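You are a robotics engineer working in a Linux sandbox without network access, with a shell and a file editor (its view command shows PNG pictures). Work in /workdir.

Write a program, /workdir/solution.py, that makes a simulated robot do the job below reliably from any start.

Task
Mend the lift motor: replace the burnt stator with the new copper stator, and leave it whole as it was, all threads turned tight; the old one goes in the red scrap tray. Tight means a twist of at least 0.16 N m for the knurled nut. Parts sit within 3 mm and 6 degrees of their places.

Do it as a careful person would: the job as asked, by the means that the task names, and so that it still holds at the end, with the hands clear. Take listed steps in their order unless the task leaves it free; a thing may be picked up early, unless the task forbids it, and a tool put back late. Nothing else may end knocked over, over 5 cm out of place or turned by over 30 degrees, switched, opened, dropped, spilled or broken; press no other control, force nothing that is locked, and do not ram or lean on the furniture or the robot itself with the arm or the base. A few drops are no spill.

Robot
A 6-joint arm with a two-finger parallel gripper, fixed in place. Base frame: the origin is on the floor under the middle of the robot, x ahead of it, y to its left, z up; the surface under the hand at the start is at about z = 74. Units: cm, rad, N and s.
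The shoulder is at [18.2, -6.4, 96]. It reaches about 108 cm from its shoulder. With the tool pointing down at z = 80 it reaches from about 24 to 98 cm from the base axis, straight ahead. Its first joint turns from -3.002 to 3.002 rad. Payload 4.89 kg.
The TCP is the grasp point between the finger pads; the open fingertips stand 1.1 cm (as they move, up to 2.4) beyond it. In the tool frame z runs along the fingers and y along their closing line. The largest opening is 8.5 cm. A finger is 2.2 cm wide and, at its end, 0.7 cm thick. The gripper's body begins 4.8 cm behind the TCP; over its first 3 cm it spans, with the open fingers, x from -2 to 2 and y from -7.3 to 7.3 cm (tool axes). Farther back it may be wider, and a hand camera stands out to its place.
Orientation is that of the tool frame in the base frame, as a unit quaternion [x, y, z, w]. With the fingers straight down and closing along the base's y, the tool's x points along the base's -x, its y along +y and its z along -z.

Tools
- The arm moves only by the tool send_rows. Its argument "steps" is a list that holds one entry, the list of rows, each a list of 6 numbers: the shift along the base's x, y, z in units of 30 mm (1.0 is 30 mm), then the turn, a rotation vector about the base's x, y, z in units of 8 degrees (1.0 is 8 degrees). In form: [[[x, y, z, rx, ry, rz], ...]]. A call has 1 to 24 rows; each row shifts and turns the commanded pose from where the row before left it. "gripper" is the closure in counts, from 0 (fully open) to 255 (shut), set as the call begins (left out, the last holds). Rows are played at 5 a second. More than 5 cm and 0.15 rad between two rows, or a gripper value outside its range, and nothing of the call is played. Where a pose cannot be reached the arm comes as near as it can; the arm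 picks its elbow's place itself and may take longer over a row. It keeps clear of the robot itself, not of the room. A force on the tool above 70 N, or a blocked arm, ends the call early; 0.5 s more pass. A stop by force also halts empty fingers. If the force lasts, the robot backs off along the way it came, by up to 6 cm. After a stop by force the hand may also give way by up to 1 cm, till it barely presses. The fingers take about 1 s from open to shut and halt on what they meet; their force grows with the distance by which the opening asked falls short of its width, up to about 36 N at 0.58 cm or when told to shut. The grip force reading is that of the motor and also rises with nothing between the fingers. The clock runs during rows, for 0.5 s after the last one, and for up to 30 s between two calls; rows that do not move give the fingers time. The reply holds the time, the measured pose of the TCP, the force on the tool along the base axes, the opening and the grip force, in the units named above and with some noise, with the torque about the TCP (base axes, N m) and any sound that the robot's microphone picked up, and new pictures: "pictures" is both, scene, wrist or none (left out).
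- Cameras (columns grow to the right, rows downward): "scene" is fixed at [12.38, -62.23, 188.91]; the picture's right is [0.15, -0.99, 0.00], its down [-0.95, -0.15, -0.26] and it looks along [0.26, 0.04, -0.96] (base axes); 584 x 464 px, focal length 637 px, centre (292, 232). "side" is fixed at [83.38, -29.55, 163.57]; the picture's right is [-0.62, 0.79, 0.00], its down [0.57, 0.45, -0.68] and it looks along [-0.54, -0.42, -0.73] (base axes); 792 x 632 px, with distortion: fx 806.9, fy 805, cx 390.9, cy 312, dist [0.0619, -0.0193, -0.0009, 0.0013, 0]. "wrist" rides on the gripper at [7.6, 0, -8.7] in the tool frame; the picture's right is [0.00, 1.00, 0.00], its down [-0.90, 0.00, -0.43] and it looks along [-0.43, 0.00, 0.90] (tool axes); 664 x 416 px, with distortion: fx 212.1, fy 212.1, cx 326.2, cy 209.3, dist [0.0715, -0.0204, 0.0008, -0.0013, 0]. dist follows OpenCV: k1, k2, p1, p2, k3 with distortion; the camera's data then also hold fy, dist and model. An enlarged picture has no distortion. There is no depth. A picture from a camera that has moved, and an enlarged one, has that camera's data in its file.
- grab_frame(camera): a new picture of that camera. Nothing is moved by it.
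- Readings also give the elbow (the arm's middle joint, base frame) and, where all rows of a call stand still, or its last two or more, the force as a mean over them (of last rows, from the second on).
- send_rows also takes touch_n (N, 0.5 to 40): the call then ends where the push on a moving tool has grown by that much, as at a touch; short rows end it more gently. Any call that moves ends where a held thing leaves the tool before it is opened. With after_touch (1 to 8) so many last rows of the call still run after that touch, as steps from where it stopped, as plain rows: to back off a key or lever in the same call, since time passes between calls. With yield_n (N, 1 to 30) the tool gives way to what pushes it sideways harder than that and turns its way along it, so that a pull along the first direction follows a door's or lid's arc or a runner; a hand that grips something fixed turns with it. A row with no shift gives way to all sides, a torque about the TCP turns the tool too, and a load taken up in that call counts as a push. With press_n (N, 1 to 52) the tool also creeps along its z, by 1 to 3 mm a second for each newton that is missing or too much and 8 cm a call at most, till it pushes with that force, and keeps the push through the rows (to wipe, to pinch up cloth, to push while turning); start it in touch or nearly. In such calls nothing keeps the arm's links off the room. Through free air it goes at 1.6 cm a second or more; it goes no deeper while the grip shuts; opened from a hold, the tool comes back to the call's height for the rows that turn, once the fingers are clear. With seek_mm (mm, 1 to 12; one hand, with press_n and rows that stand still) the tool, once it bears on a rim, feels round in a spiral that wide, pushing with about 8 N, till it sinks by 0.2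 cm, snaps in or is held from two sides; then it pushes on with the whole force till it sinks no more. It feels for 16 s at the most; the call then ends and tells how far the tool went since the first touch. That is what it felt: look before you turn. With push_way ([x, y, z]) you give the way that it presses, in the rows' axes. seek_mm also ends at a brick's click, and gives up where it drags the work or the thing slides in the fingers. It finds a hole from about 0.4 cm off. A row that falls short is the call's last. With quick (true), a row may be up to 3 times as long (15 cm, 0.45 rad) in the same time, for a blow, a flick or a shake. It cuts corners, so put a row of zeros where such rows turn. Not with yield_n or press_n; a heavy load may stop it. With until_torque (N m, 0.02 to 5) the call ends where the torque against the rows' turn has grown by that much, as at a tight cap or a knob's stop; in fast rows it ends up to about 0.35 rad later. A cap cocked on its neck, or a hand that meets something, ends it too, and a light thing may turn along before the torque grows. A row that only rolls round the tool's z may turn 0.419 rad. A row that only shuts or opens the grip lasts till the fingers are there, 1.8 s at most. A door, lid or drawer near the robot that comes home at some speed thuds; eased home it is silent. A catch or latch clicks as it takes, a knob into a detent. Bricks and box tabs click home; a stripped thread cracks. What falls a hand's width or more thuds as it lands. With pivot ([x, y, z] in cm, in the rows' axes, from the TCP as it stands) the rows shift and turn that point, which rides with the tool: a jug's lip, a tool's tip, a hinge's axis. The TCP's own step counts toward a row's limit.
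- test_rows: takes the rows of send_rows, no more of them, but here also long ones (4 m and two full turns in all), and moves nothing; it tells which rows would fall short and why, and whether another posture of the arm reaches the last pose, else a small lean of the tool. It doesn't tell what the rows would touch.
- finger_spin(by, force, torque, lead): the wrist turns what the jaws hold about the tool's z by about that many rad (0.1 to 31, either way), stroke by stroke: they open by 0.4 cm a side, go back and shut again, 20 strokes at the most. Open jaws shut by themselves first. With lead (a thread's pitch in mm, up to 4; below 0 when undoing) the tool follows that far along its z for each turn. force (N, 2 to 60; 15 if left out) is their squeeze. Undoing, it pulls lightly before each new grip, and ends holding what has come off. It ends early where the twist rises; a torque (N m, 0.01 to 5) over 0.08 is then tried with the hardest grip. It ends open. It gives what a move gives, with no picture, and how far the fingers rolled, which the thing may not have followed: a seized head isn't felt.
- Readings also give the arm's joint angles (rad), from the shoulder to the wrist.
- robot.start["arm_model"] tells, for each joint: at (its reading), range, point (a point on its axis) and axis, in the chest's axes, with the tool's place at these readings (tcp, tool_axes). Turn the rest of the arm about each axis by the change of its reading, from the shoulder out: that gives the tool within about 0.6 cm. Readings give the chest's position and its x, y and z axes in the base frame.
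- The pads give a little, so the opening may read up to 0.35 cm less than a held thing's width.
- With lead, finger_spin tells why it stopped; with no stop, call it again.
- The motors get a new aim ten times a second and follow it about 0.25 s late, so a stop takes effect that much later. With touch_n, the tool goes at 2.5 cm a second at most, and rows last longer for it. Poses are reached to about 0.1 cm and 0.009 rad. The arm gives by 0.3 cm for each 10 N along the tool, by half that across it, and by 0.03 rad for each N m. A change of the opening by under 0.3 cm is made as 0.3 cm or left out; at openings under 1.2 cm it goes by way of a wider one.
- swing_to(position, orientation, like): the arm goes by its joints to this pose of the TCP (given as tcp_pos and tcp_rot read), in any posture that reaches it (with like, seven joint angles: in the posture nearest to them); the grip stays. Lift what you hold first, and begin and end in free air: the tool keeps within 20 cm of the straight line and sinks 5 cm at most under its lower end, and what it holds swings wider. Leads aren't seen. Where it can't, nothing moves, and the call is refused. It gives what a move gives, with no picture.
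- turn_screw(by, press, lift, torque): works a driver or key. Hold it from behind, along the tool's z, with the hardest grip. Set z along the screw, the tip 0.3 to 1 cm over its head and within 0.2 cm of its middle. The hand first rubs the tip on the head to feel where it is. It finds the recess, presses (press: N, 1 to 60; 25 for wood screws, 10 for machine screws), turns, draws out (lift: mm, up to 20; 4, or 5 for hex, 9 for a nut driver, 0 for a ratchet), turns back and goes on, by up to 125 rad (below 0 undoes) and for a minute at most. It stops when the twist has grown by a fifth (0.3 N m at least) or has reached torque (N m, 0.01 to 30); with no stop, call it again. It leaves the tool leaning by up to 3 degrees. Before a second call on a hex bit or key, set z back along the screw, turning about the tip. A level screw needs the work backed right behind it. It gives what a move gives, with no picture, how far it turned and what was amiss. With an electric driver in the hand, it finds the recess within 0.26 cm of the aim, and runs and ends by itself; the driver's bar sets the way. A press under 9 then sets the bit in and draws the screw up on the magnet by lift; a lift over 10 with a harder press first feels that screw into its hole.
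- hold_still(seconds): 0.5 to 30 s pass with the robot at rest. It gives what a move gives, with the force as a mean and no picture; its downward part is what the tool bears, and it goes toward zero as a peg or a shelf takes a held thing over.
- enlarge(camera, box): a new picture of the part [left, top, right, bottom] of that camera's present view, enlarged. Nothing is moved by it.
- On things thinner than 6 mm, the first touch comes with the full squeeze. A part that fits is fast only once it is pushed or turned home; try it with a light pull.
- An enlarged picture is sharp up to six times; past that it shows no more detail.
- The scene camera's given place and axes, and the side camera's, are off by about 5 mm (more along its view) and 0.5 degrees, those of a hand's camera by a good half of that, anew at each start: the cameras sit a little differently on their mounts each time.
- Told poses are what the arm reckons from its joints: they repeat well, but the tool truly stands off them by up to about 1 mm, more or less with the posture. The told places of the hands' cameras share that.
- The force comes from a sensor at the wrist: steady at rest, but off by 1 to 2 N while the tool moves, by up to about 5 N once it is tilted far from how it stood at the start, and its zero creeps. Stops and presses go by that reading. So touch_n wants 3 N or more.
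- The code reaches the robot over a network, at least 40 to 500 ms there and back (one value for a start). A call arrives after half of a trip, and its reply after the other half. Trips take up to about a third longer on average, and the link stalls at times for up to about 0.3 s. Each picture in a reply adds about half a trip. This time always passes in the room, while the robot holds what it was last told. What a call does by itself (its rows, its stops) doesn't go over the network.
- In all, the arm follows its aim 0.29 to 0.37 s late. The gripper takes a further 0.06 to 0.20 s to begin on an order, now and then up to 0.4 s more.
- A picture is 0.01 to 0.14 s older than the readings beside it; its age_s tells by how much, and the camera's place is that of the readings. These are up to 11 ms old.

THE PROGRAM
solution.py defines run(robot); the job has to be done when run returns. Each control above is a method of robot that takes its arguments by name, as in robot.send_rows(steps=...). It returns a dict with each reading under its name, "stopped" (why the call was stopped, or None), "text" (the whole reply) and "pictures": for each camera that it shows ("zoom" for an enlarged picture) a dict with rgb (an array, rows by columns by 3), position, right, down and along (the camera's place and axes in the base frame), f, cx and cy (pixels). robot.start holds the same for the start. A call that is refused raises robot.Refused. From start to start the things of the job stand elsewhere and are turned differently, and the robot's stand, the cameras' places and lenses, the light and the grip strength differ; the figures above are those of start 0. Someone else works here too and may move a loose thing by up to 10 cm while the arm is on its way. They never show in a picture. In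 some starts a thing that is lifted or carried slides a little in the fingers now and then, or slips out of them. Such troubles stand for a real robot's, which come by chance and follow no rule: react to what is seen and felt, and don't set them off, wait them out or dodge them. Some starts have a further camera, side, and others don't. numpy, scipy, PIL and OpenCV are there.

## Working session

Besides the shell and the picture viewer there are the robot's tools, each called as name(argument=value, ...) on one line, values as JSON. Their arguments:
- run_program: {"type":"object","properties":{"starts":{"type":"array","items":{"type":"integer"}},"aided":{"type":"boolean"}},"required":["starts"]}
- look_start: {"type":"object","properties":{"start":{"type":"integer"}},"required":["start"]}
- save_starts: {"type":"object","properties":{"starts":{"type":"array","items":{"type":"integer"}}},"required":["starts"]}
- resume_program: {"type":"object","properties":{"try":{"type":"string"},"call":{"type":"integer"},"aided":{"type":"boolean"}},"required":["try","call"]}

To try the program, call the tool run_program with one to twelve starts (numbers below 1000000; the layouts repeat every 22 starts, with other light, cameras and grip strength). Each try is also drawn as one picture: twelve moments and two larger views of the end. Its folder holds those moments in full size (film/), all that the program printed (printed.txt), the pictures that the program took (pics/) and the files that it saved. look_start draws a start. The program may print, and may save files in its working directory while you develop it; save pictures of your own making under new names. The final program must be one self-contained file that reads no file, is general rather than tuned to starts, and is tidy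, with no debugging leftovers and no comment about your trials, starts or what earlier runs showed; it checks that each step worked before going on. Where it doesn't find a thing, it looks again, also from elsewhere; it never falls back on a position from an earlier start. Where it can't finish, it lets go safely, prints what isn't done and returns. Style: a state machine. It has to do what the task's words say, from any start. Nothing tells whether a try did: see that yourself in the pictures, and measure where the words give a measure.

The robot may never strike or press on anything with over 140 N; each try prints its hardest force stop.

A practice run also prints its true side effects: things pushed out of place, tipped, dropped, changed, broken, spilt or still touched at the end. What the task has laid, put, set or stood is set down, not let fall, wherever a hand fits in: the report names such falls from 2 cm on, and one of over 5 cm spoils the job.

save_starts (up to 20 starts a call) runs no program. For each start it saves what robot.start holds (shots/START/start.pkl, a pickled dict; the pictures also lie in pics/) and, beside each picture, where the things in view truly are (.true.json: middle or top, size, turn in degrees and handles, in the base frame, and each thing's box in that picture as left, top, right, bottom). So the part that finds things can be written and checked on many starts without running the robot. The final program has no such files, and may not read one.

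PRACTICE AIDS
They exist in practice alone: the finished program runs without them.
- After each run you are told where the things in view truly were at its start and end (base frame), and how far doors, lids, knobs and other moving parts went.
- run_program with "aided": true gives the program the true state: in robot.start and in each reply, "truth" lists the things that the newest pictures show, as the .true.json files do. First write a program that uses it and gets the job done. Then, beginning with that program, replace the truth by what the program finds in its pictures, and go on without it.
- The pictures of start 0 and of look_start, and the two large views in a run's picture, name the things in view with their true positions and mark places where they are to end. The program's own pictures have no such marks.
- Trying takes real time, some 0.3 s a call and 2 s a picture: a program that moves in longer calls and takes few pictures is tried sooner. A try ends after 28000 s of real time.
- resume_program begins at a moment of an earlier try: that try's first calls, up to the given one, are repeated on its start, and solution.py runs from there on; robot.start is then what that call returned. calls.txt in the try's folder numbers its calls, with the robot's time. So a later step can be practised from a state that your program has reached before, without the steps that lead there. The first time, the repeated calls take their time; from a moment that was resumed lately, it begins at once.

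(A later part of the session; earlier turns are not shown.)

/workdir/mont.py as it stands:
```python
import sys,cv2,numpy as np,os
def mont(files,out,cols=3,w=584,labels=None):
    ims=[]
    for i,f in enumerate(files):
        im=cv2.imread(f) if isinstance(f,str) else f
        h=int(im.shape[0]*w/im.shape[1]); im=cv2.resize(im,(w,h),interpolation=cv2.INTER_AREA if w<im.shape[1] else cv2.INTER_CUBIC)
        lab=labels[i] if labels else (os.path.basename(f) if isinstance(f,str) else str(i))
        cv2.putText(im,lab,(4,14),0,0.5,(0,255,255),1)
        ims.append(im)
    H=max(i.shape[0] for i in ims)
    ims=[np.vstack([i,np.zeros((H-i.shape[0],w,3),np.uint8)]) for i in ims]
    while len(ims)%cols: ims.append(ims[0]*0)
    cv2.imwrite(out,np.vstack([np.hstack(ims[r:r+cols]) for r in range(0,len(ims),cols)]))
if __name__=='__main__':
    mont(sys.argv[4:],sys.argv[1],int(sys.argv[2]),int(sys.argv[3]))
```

```bash
cd /workdir && cat src/job.py
```

```text
class State(Enum):
    SURVEY = auto()      # find the motor
    CALIBRATE = auto()   # gauge its height and place, and the wrist camera
    NEXT = auto()        # go on to the next step
    LOCATE = auto()      # look at the step's part: is it where the step wants it?
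    EXAMINE = auto()     # look from three sides at a part that does not stand as expected
    SEARCH = auto()      # look for a part all over the table
    GRASP = auto()
    UNSCREW = auto()
    TURN_OVER = auto()   # a quarter turn for a part that is not upright
    PARK = auto()
    SCRAP = auto()
    MOUNT = auto()
    TIGHTEN = auto()
    INSPECT = auto()
    DONE = auto()


STEPS = [(NUT, State.PARK), (PROPELLER, State.PARK), (BELL, State.PARK), (BURNT, State.SCRAP),
         (COPPER, State.MOUNT), (BELL, State.MOUNT), (PROPELLER, State.MOUNT), (NUT, State.MOUNT)]


class Job:
    """One method for each state; each returns the state that follows."""

    def __init__(self, robot):
        self.arm = Arm(robot)
        self.bench = self.overview = self.top = self.table = None
        self.steps = list(STEPS)       # still to do, the present one first
        self.part = self.goal = None
        self.places = {}               # where each part's top face was last
        self.home = {}                 # the spin of each part in the whole motor
        self.pose = None               # of the present part, as last seen
        self.held = None               # the same in the tool frame, its spin against the hand's yaw
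        self.workplace = None          # where parts are turned over
        self.rejected = []             # places searched in vain
        self.put = False               # whether the hand has set the part where the step wants it
        self.visits = Counter()
        self.reworked = False

    def run(self):
        state = State.SURVEY
        while state is not State.DONE:
            self.visits[state] += 1
            if self.visits[state] > (24 if state is State.LOCATE else 12):
                raise GiveUp(f"{state.name} keeps failing")
            try:
                state = getattr(self, state.name.lower())()
            except Slipped:
                state = self.after_slip()
            except Blocked as reason:
                state = self.after_block(reason)

    def after_slip(self):
        print(f"The {self.part.name} slipped out of the fingers.")
        self.put = False
        over_shaft = apart(self.arm.position, self.bench.axis) < 1.5
        self.places[self.part] = self.seat() if over_shaft else self.on_table(self.arm.position)
        self.arm.release(self.part.opening)
        return State.LOCATE

    def after_block(self, reason):
        self.visits[Blocked] += 1
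        if self.visits[Blocked] > 3:
            raise GiveUp(f"the arm is held up: {reason}")
        print(f"The arm was held up: {reason}")
        if self.part is None:
            return State.SURVEY
        return State.PARK if self.arm.holding else State.LOCATE

    # ---- Places ----

    def seat(self):
        return self.bench.axis + UP * (self.part.seat + self.part.face)

    def on_table(self, place):
        floor = TRAY_FLOOR if self.bench.in_tray(place) else 0.0
        return at(place, self.bench.level + floor + self.part.face)

    def on_shaft(self, face):
        return apart(face, self.bench.axis) < 0.4 and face[2] > self.seat()[2] - 0.6

    def upright(self):
        return self.pose.axis[2] > 0.8

    def hover(self, place, yaw, height=CARRY, width=None):
        """Brings the upright hand over a place, or as near as it reaches, clear of the motor."""
        arm, level = self.arm, self.bench.level
        arm.rise_to(level + CARRY)
        arm.move(arm.within_reach(at(place, level + height)), yaw, 0.0, width=width)

    def lookouts(self, first):
        """Wide pictures from one high place after another, and from the fixed cameras."""
        bench = self.bench
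        along = heading(bench.facing)
        places = [first, bench.axis + 8 * bench.front, bench.axis + 25 * along, bench.axis - 25 * along,
                  bench.axis + 28 * bench.front]
        for swing in (0.0, 2.2):
            for place in places:
                self.hover(place, self.arm.outward(place) + swing, LOOKOUT)
                view = self.arm.frame()
                if not self.arm.holding:
                    bench.note(view)
                yield view, self.table
            for view in self.fixed_views():
                yield view, table_colour(view)

    def fixed_views(self):
        return (self.arm.frame(camera) for camera in ("scene", "side") if camera in self.arm.robot.start["pictures"])

    # ---- Finding the motor ----

    def survey(self):
        arm = self.arm
        arm.rise_to(TABLE + LOOKOUT)
        for top in self.motor_sightings():
            yaw = arm.outward(top)
            arm.move(arm.within_reach(at(top, TABLE + LOOKOUT) - 8 * heading(yaw)), yaw, 0.0, width=8.5)
            view = arm.frame()
            self.table = table_colour(view)
            self.overview, self.top = view.picture, find_motor(view, self.table, TABLE)
            if self.top is not None:
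                return State.CALIBRATE
        raise GiveUp("the motor was not found")

    def motor_sightings(self):
        """Where the cameras show the motor, as the arm stands and then from other places."""
        arm, scene = self.arm, View(self.arm.robot.start["pictures"]["scene"])
        middle = scene.origin + scene.axes[2] * (TABLE - scene.origin[2]) / scene.axes[2, 2]
        yaw = arm.outward(middle)
        for side in (None, 0, 30, -30):
            if side is not None:
                place = at(middle, TABLE + LOOKOUT + 5) - 15 * heading(yaw) + side * heading(yaw + TURN / 4)
                arm.move(arm.within_reach(place), arm.outward(place), 0.0)
            for view in chain(self.fixed_views(), [] if side is None else [arm.frame()]):
                top = find_motor(view, table_colour(view), TABLE)
                if top is not None:
                    yield top

    def calibrate(self):
        arm = self.arm
        view = arm.zoom(self.top, 4)
        pose, quality = sight(view, self.table, NUT, self.top, 2.5)
        if quality < 0.4:
            return State.SURVEY
        top, pictures, yaw = pose.face, [view.picture], arm.outward(pose.face)
        for back, side, up, swing in ((12, 9, 8, 0), (12, -9, 8, 0), (0, 0, 6, -1.6), (0, 0, 6, 1.6)):
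            arm.move(top - back * heading(yaw) + side * heading(yaw + TURN / 4) + up * UP, yaw + swing)
            pictures.append(arm.zoom(top, 5).picture)
        arm.move(top + 5 * UP, yaw, width=0.0)
        arm.grip()
        if not arm.move(top, step=0.25, touch=4):
            return State.SURVEY
        top = at(top, arm.position[2] - finger_length(0.0))
        arm.move(top + 3.5 * UP)
        pictures.append(arm.zoom(top, 5).picture)
        arm.release(8.5)
        arm.move(top + 2 * UP, step=1.0, touch=8)
        pictures.append(arm.zoom(top, 4).picture)
        result = solve_lens(pictures, top)
        if result is None:
            return State.SURVEY
        arm.lens, top = result
        overview = arm.wide(self.overview)
        hub = top + UP * (PROPELLER.seat + PROPELLER.face - NUT_TOP)
        blades = blade_spin(overview, self.table, hub)
        if blades is None:
            return State.SURVEY
        self.bench = Bench(arm, self.table, top, blades)
        self.bench.note(overview)
        self.bench.tray = find_tray(overview, self.table, self.bench.level)
        self.places = {part: self.bench.axis + UP * (part.seat + part.face) for part in (NUT, PROPELLER, BELL, BURNT)}
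        self.hover(top, self.bench.facing)
        closer = blade_spin(arm.frame(), self.table, hub)
        self.home[PROPELLER] = blades if closer is None else closer
        return State.NEXT

    # ---- Finding a part ----

    def next(self):
        if self.part is not None:
            self.steps.pop(0)
        self.visits.clear()
        self.put, self.workplace = False, None
        if not self.steps:
            return State.INSPECT
        self.part, self.goal = self.steps[0]
        return State.LOCATE if self.part in self.places else State.SEARCH

    def locate(self):
        part, guess = self.part, self.places[self.part]
        self.hover(guess, self.bench.facing, width=part.opening)
        wide = self.arm.frame()
        self.bench.note(wide)
        if self.goal is State.SCRAP and self.bench.in_tray(guess, -3.0):
            self.bench.tray = find_tray(wide, self.table, self.bench.level) or self.bench.tray
        view = self.arm.zoom(guess, 4)
        pose, quality = sight(view, self.table, part, guess, 1.0 if self.on_shaft(guess) else 2.5, free=True)
        if quality < 0.65:
            return State.EXAMINE
        # One picture gives the distance only roughly: the shaft or the table fixes it.
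        face, _ = crossing([(view.origin, pose.face), (self.bench.axis, self.bench.axis + UP)])
        if not (self.on_shaft(face) and abs(face[2] - pose.face[2]) < 0.7):
            z = self.on_table(pose.face)[2]
            if abs(pose.face[2] - z) > 0.35 or pose.axis[2] < math.cos(0.1):
                return State.EXAMINE
            face = view.origin + (pose.face - view.origin) * (z - view.origin[2]) / (pose.face[2] - view.origin[2])
        spin = blade_spin(wide, self.table, face) if part is PROPELLER else pose.spin
        return State.EXAMINE if spin is None else self.judge(Pose(face, UP, spin))

    def examine(self):
        part, guess, level = self.part, self.places[self.part], self.bench.level
        views, wides = [], []
        for swing in (-1.9, 0.0, 1.9):
            self.hover(guess, self.arm.outward(guess) + swing, CARRY + 2)
            views.append(self.arm.zoom(guess, 3))
            wides += [self.arm.frame()] if part is PROPELLER else []
        heights = level + np.arange(1.0, 14.5 if apart(guess, self.bench.axis) < 7 else 5.5)
        if part is PROPELLER:
            faces = [at(guess, z + 0.4) for z in heights]
        else:
            middle = sweep(views, self.table, part, guess, heights)
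            faces = [middle + UP * (part.thickness / 2 + rise) for rise in (0.0, -0.8, 0.8)]
        pose = next(filter(None, (sight_across(views, self.table, part, face) for face in faces)), None)
        if part is PROPELLER and pose is not None:
            spins = [spin for spin in (blade_spin(wide, self.table, pose.face) for wide in wides) if spin is not None]
            pose = pose._replace(spin=spins[0]) if spins else None
        elif pose is None and part is not PROPELLER:
            pose = self.as_it_lies(fit_outline(views, self.table, level, part, middle))
        # The mount under the stator is dark and round too.
        if pose is None or (apart(part.middle(pose), self.bench.axis) < 2.5 and pose.face[2] < self.seat()[2] - 0.6):
            self.rejected.append(guess)
            return State.SEARCH
        return self.judge(pose)

    def as_it_lies(self, pose):
        """An outline's pose: a part that lies flat without showing its top is upside down."""
        if pose is None or abs(pose.axis[2]) < 0.7:
            return pose
        middle = self.part.middle(pose)
        face = middle - UP * self.part.thickness / 2
        return Pose(at(face, max(face[2], self.bench.level + self.part.depth(-UP))), -UP, 0.0)

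    def search(self):
        bench, part = self.bench, self.part
        others = [place for other, place in self.places.items() if other is not part]
        for view, table in self.lookouts(self.places.get(part, bench.axis + 8 * bench.front)):
            for place in find_loose(view, table, bench.level, part):
                offset = place - bench.axis
                known = any(apart(place, other) < 2.5 for other in others + self.rejected + [bench.axis])
                if not known and np.linalg.norm(offset) < 50 and offset @ bench.front > -22:
                    self.places[part] = self.on_table(place)
                    return State.LOCATE
        if not any(self.on_shaft(place) for place in self.rejected):
            self.places[part] = self.seat()
            return State.LOCATE
        raise GiveUp(f"the {part.name} was not found")

    def judge(self, pose):
        """What to do with the part, now that it has been seen."""
        part, bench = self.part, self.bench
        self.pose, self.places[part], self.rejected = pose, pose.face, []
        on_shaft = self.on_shaft(pose.face)
        if on_shaft and self.goal is not State.MOUNT:
            self.home.setdefault(COPPER if part is BURNT else part, pose.spin)
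        if self.goal is State.SCRAP and bench.in_tray(part.middle(pose), 1.0) and part.middle(pose)[2] < bench.level + 3.2:
            fingers_fit = self.upright() and bench.in_tray(pose.face, 3.2)
            return State.GRASP if fingers_fit and not self.put and self.visits[State.GRASP] < 4 else State.NEXT
        if not self.upright():
            return State.TURN_OVER if self.ready_to_turn() else State.GRASP
        if self.goal is State.PARK:
            lies_flat = abs(pose.face[2] - bench.level - part.face) < 0.3
            return State.NEXT if lies_flat and apart(pose.face, bench.axis) > 9 else State.GRASP
        if self.goal is State.MOUNT and on_shaft and (self.put or part is not NUT):
            turned = abs(wrap(pose.spin - self.home[part], part.period)) if part.period else 0.0
            allowed = math.radians(2.5 if self.visits[State.MOUNT] < 3 else 5.0)
            if abs(pose.face[2] - self.seat()[2]) < 0.22 and turned < allowed:
                return State.NEXT
        return State.GRASP

    # ---- Taking a part ----

    def grip_position(self, yaw, lean, hold):
        """The TCP's place for the pads to meet the part's middle, the fingertips `hold` over its lowest point."""
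        part, pose, pad = self.part, self.pose, 0.9
        lowest = pose.face[2] - part.depth(pose.axis)
        contact = part.middle(pose)
        contact[2] = max(contact[2], lowest + hold + 1.1 * math.sin(abs(lean)) + pad * math.cos(lean))
        return contact - attitude(yaw, lean).apply(UP) * (finger_length(2 * part.radius) - pad)

    def choose_grasp(self, hold):
        """The yaw and lean with the most room for the hand, upright where that reaches."""
        arm, bench, part, pose = self.arm, self.bench, self.part, self.pose
        if part is PROPELLER:
            yaws = [pose.spin, pose.spin + math.pi]
        elif abs(pose.axis[2]) < 0.7:
            yaws = math.atan2(pose.axis[1], pose.axis[0]) + np.array([0, math.pi])
        else:
            yaws = bench.facing + np.arange(24) * TURN / 24
        if self.on_shaft(pose.face):
            return min(yaws, key=lambda yaw: abs(wrap(yaw - bench.facing))), 0.0
        blades_on = part is not PROPELLER and apart(self.places[PROPELLER], bench.axis) < 1
        options = []
        for yaw, lean in product(yaws, np.radians([0, 15, 25, 35, 45, 55])):
            goal = self.grip_position(yaw, lean, hold)
            if all(arm.reaches(goal - back * attitude(yaw, lean).apply(UP), yaw, lean) for back in (0, 6)):
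                cost = bench.crowding(goal, yaw, lean, part.middle(pose), part.radius, blades_on)
                options.append((cost + 0.15 * abs(wrap(yaw - bench.facing)) + 1.5 * lean + 0.8 * (lean > 0), yaw, lean))
        if not options:
            raise GiveUp(f"the {part.name} is out of reach")
        return min(options)[1:]

    def reach_round(self, yaw, lean, hold):
        """Brings the open fingers round the part; tells whether they got there."""
        arm, part = self.arm, self.part
        goal, way = self.grip_position(yaw, lean, hold), attitude(yaw, lean).apply(UP)
        self.hover(goal - 6 * way, yaw, width=part.opening)
        arm.move(goal - 6 * way, lean=lean)
        if arm.move(goal, step=1.0, touch=8):
            if np.linalg.norm(arm.position - goal) > 0.5:
                self.back_off()
                return False
            arm.move(arm.aim - way * (finger_length(2 * part.radius) - finger_length(part.opening) + 0.1))
        return True

    def back_off(self):
        arm = self.arm
        arm.move(arm.aim - 5 * attitude(arm.yaw, arm.lean).apply(UP), step=2.0)

    def take_hold(self):
        """Shuts the fingers; tells whether they hold something of the part's width."""
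        if abs(self.arm.grip() - 2 * self.part.radius + 0.05) < 0.35:
            self.note_hold(self.pose)
            return True
        self.arm.release(self.part.opening)
        self.back_off()
        return False

    def note_hold(self, pose):
        arm = self.arm
        inverse = arm.rotation.inv()
        self.held = Pose(inverse.apply(pose.face - arm.position), inverse.apply(pose.axis), pose.spin - arm.yaw)

    def grasp(self):
        hold = self.part.hold if self.upright() else 0.3
        yaw, lean = self.choose_grasp(hold)
        self.put = False
        if not self.reach_round(yaw, lean, hold):
            return State.LOCATE
        if self.part is NUT and self.on_shaft(self.pose.face) and self.pose.face[2] < self.seat()[2] + 1.3:
            return State.UNSCREW
        return self.lift(lean > 0) if self.take_hold() else State.LOCATE

    def lift(self, leaning):
        arm = self.arm
        if self.on_shaft(self.pose.face) and arm.move(arm.aim + 2 * UP, step=0.4, touch=15):
            arm.release(self.part.opening)
            return State.LOCATE
        arm.rise_to(self.bench.level + CARRY)
        return self.goal if self.upright() and not leaning else State.PARK

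    def unscrew(self):
        arm = self.arm
        if "come off" not in arm.spin(-1, 0.6 if self.visits[State.UNSCREW] == 1 else 0.9):
            arm.release(NUT.opening)
            return State.LOCATE
        arm.holding = True
        self.held = Pose(UP * (NUT.hold + finger_length(2 * NUT.radius) - NUT.face), -UP, 0.0)
        state = self.lift(False)
        if arm.holding:
            arm.move(yaw=self.bench.facing)
        return state

    # ---- Setting a part down ----

    def resting_position(self, place, yaw, lean):
        """The TCP's place at which the held part rests on `place`."""
        turn = attitude(yaw, lean)
        pose = Pose(turn.apply(self.held.face), turn.apply(self.held.axis), 0.0)
        return at(place - self.part.middle(pose), place[2] + self.part.depth(pose.axis) - pose.face[2])

    def set_down(self, place, yaw, lean, gap=1.5):
        """Lowers the held part till it touches and lets go, unless it meets something well above `place`."""
        arm, goal = self.arm, self.resting_position(place, yaw, lean)
        above = at(goal, max(arm.aim[2], goal[2] + 4))
        arm.move(above if arm.reaches(above, yaw, lean) else arm.within_reach(above), yaw, lean)
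        arm.move(goal + 4 * UP)
        arm.move(goal - UP, step=0.35, touch=4)
        if arm.position[2] > goal[2] + 1.4 and self.visits["obstacle"] < 2:
            self.visits["obstacle"] += 1
            return False
        arm.release(min(2 * self.part.radius + gap, 8.5))
        self.places[self.part] = self.on_table(place)
        self.back_off()
        return True

    def turning_yaw(self, place):
        """The yaw for a quarter turn at a place: the wrist leans out sideways, away from the motor."""
        yaws = self.arm.outward(place) + np.array([TURN / 4, -TURN / 4])
        return max(yaws, key=lambda yaw: apart(place + 20 * heading(yaw), self.bench.axis))

    def park(self):
        arm, bench, part = self.arm, self.bench, self.part
        arm.rise_to(bench.level + CARRY)
        axis = arm.rotation.apply(self.held.axis)
        if part is PROPELLER:
            yaw = arm.nearest_yaw(arm.aim, arm.yaw + bench.facing - (arm.yaw + self.held.spin), TURN / 2, bench.facing)
            place = bench.spot(5.5, 14, bench.facing)
        elif axis[2] > 0.8:
            place = bench.spot(part.radius + 4.5, 14)
            yaw = arm.yaw + (arm.outward(place) - arm.outward(arm.aim) if abs(arm.lean) > 0.1 else 0.0)
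        else:
            place = self.workplace = bench.spot(13, 20)
            yaw = arm.outward(place)
            if abs(axis[2]) < 0.7:
                yaw = arm.yaw + self.turning_yaw(place) - math.atan2(axis[1], axis[0])
        done = self.set_down(place, yaw, arm.lean if abs(arm.lean) > 0.1 else 0.0)
        bench.take(place, part.radius if done else 6)
        return State.LOCATE if done else State.PARK

    def ready_to_turn(self):
        pose, place = self.pose, self.part.middle(self.pose)
        if self.workplace is None or apart(place, self.workplace) > 4:
            return False
        return pose.axis[2] < -0.7 or self.top_direction() @ heading(self.turning_yaw(self.workplace)) > 0.8

    def top_direction(self):
        """Where the top of a part on its side points; a stator has two tops."""
        axis = self.pose.axis
        either = len(self.part.profile) == 1 and axis @ heading(self.turning_yaw(self.workplace)) < 0
        return -axis if either else axis

    def turn_over(self):
        arm, part, yaw = self.arm, self.part, self.turning_yaw(self.workplace)
        middle = part.middle(self.pose)
        if abs(self.pose.axis[2]) < 0.7:
            top = self.top_direction()
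            yaw = math.atan2(top[1], top[0])
            self.pose = Pose(middle + heading(yaw) * part.thickness / 2, heading(yaw), 0.0)
        if self.reach_round(yaw, math.radians(55), 0.3) and self.take_hold():
            arm.move(arm.aim + 6 * UP, step=1.0)
            if not self.set_down(at(self.workplace, self.bench.level), yaw, math.radians(-35), gap=2.0):
                return State.PARK
        return State.LOCATE

    def scrap(self):
        arm, bench = self.arm, self.bench
        arm.rise_to(bench.level + CARRY)
        tray = None
        if bench.tray is not None:
            self.hover(bench.tray[0], arm.nearest_yaw(bench.tray[0], bench.tray[1] + TURN / 8, TURN / 4, arm.yaw))
            tray = find_tray(arm.frame(), self.table, bench.level)
        if tray is None or apart(tray[0], bench.tray[0]) > 2.5:
            found = (find_tray(view, table, bench.level) for view, table in self.lookouts(bench.axis + 8 * bench.front))
            bench.tray = tray or next(filter(None, found), None)
            if bench.tray is None:
                raise GiveUp("the scrap tray was not found")
            return State.SCRAP
        bench.tray = tray
        floor = at(tray[0], bench.level + TRAY_FLOOR)
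        options = [(arm.yaw, 0.0)] + [(arm.outward(floor) + 2.7, lean) for lean in (0.2, 0.35, 0.5)]
        yaw, lean = next((o for o in options if arm.reaches(self.resting_position(floor, *o) + 4 * UP, *o)), options[-1])
        self.put = self.set_down(floor, yaw, lean, gap=1.0)
        return State.LOCATE if self.put else State.SCRAP

    # ---- Rebuilding ----

    def measure_hold(self):
        """Looks at the held part; tells whether it still sits in the fingers as it was taken."""
        arm, part = self.arm, self.part
        expected = arm.position + arm.rotation.apply(self.held.face)
        view = arm.zoom(expected, 3 if part.radius > 2 else 4)
        pose, quality = sight(view, self.table, part, expected, 1.2, free=True)
        if quality < 0.55:
            return False
        if part is PROPELLER:
            spin = blade_spin(arm.frame(), self.table, pose.face)
            pose = pose._replace(spin=arm.yaw + self.held.spin if spin is None else spin)
        self.note_hold(pose)
        return np.linalg.norm(pose.face - expected) < 0.6 and pose.axis[2] > math.cos(math.radians(4.5))

    def mounting_yaw(self):
        arm, part = self.arm, self.part
        if part.period is None:
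            return self.bench.facing
        return arm.nearest_yaw(self.bench.axis, self.home[part] - self.held.spin, part.period, arm.yaw)

    def mount(self):
        arm, bench, part = self.arm, self.bench, self.part
        self.hover(bench.axis, self.mounting_yaw())
        if not self.measure_hold() and self.visits["regrasp"] < 2:
            self.visits["regrasp"] += 1
            return State.PARK
        yaw = self.mounting_yaw()
        bore = attitude(yaw).apply(self.held.face - self.held.axis * part.face / 2)
        goal = self.seat() - UP * part.face / 2 - bore
        arm.move(goal + UP * (SHAFT_TOP + 0.6 - part.seat), yaw)
        # The nut is on once it is over the shaft's end; the other parts go right down.
        allowed = SHAFT_TOP - 0.3 - part.seat if part is NUT else 0.2
        for attempt in range(4):
            arm.move(at(arm.aim, goal[2] - 0.4), step=0.4, touch=8 + 2 * attempt)
            if arm.position[2] < goal[2] + allowed:
                break
            if attempt == 3:
                return State.PARK
            arm.feel_for_hole()
        self.places[part] = self.seat()
        if part is NUT:
            return State.TIGHTEN
        arm.release(part.opening)
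        self.put = True
        return State.LOCATE

    def tighten(self):
        self.arm.holding = False
        self.put = "torque asked" in self.arm.spin(+1, TIGHT)
        return State.LOCATE

    def inspect(self):
        """The nut may have dragged the propeller round; then both are fitted once more."""
        bench = self.bench
        self.hover(bench.axis, bench.facing)
        spin = blade_spin(self.arm.frame(), self.table, self.places[PROPELLER])
        if spin is None or abs(wrap(spin - self.home[PROPELLER], TURN / 2)) < math.radians(4.5):
            return State.DONE
        self.steps = [(NUT, State.PARK), (PROPELLER, State.MOUNT), (NUT, State.MOUNT)]
        if self.reworked:
            self.steps = self.steps[1:2]
            raise GiveUp("the propeller has turned under the nut")
        self.part, self.reworked = None, True
        return State.NEXT

    def withdraw(self):
        """Sets down whatever is still held and takes the hand clear."""
        arm, bench = self.arm, self.bench
        if bench is None:
            return arm.rise_to(TABLE + LOOKOUT)
        if arm.holding:
            self.visits["obstacle"] = 2
            try:
                self.park()
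            except (GiveUp, Blocked):
                arm.move(at(arm.aim, bench.level), step=0.4, touch=4)
                arm.release(self.part.opening)
        self.hover(bench.axis + 15 * bench.front, bench.facing, LOOKOUT)


def run(robot):
    job = Job(robot)
    try:
        job.run()
        print("The motor is mended, its nut is tight, and the burnt stator lies in the scrap tray.")
    except (GiveUp, Blocked) as reason:
        left = ", ".join(f"{goal.name.lower()} the {part.name}" for part, goal in job.steps)
        print(f"Stopped: {reason}. Not done: {left}.")
    try:
        job.withdraw()
    except (Blocked, Slipped) as reason:
        print(f"The hand could not be taken clear: {reason!r}")
```

```bash
cd /workdir && cat dv.py show.py t1.py build.py; ls runs; ls shots shots/5 shots/5/pics; cat shots/5/pics/000_scene.true.json | head -c 2500
```

```text
import pickle,glob,json,sys
from mont import mont
for _n in ('head','parts','view','fit','scene','close','arm','bench'):
    try: exec(open(f'src/{_n}.py').read())
    except FileNotFoundError: pass
def u8(im): return np.clip(im,0,255).astype(np.uint8)[...,::-1].copy()
def log(run): return pickle.load(open(f'runs/{run}/log.pkl','rb'))
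def load(run):
    out=[]; last=None; truth={}
    for e in log(run):
        if 'r' not in e: continue
        if 'tcp_pos' in e['r']: last=e['r']
        truth=dict(truth,**{t['name']:t for t in e['r'].get('truth',[])})
        for c,p in e['pics'].items():
            p=dict(p); p['rgb']=cv2.imdecode(p.pop('png'),1)[...,::-1].copy()
            out.append(dict(tag=e['tag'],cam=c,pic=p,truth=truth,state=last,n=e['n'],run=run,lens=e.get('lens'),stack=e['stack']))
    return out
try: NAMES={'knurled nut':NUT,'lift propeller':PROPELLER,'motor bell':BELL,'burnt stator':BURNT,'copper stator':COPPER}
except NameError: pass
def true_face(T,part): return np.array(T['centre'])+UP*(part.face-T['size'][2]/2)
import pickle,sys,re
def show(run,verbose=False,lo=0,hi=9999):
    n=0
    for e in pickle.load(open(f'runs/{run}/log.pkl','rb')):
        if 'note' in e:
            if lo<=n<=hi: print(e['note'][:260])
            continue
        r=e['r']; n=e['n']
        if not lo<=n<=hi or 'tcp_pos' not in r: continue
        extra=[l for l in r['text'].split('\n') if not l.startswith(('time_s','tcp_','contact_f','ft_t','width','gripper_f','joint a','elbow','chest','joints allow','stopped','mean f','picture'))]
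        if verbose or r['stopped'] or extra: print('      ',n,e['name'],e['stack'][1:3],r['tcp_pos'],r['contact_force'],'w',r['width'],(r['stopped'] or '')[:70],str(extra)[:120] if extra else '')
if __name__=='__main__': show(sys.argv[1],len(sys.argv)>2 and sys.argv[2]=='v',*map(int,sys.argv[3:]))
from dv import *
import time
ims=[]
for i in range(22):
    s=pickle.load(open(f'shots/{i}/start.pkl','rb'))
    T={t['name']:t for c in s['pictures'] for t in json.load(open(f'shots/{i}/pics/000_{c}.true.json'))['things']}
    line='%2d'%i; t0=time.time()
    for cam in ('scene','side','wrist'):
        v=View(s['pictures'][cam],None,228 if cam=='wrist' else None); tc=table_colour(v)
        m=find_motor(v,tc,74); tr=find_tray(v,tc,74); cs=find_loose(v,tc,74,COPPER)
        line+=' | %s M %4s T %4s S %s'%(cam[:2],'-' if m is None else '%.1f'%apart(m,T['knurled nut']['centre']),'-' if tr is None else '%.1f'%apart(tr[0],T['red scrap tray']['top']),','.join('%.1f'%apart(c,T['copper stator']['centre']) for c in cs))
        if i in (2,6,9,17,19,21):
            M=colour_masks(cv2.GaussianBlur(v.rgb.astype(np.float32),(0,0),0.7),tc); im=np.full_like(v.rgb,128)
            for k,c in dict(table=(0,120,0),pale=(255,255,255),dark=(0,0,0),blue=(255,0,0),gold=(0,255,255),copper=(0,128,255),red=(0,0,255)).items(): im[M[k]]=c
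            ims.append(cv2.resize(im,(584,464),interpolation=0))
    print(line,'%.1fs'%(time.time()-t0))
mont(ims,'m.png',6,330)
import sys
open('solution.py','w').write('\n\n'.join(open(f'src/{n}.py').read() for n in sys.argv[1:]))
003_start12
004_start12
005_start12
006_start12
007_start12
008_start12
009_start12
010_start12
011_start1
011_start11
011_start16
011_start18
011_start19
011_start3
011_start4
011_start8
012_start5
012_start8
013_start1
013_start5
shots:
0
1
10
11
12
13
14
15
16
17
18
19
2
20
21
3
4
5
6
7
8
9

shots/5:
pics
start.pkl

shots/5/pics:
000_scene.json
000_scene.png
000_scene.true.json
000_side.json
000_side.png
000_side.true.json
000_wrist.json
000_wrist.png
000_wrist.true.json
{"time_s": 0.0, "things": [{"name": "copper stator", "centre": [73.0, -76.3, 75.0], "size": [4.6, 4.6, 2.0], "yaw": 168.0, "tilt": 0, "foot_top_z": [74.0, 76.0], "box": [132, 220, 164, 251]}, {"name": "motor bell", "centre": [53.0, -70.5, 80.5], "size": [5.7, 5.7, 3.4], "yaw": 180.0, "tilt": 0, "foot_top_z": [78.8, 82.2], "box": [258, 226, 297, 266]}, {"name": "lift propeller", "centre": [53.0, -70.5, 82.9], "size": [25.2, 2.9, 1.4], "yaw": 180.0, "tilt": 0, "foot_top_z": [82.2, 83.6], "box": [190, 223, 364, 252]}, {"name": "knurled nut", "centre": [53.0, -70.5, 84.7], "size": [3.0, 3.0, 2.2], "yaw": 180.0, "tilt": 0, "foot_top_z": [83.6, 85.8], "box": [266, 221, 288, 244]}, {"name": "red scrap tray", "top": [29.3, -69.7, 74.4], "size": [10.0, 10.0], "yaw": 144.0}]}
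```

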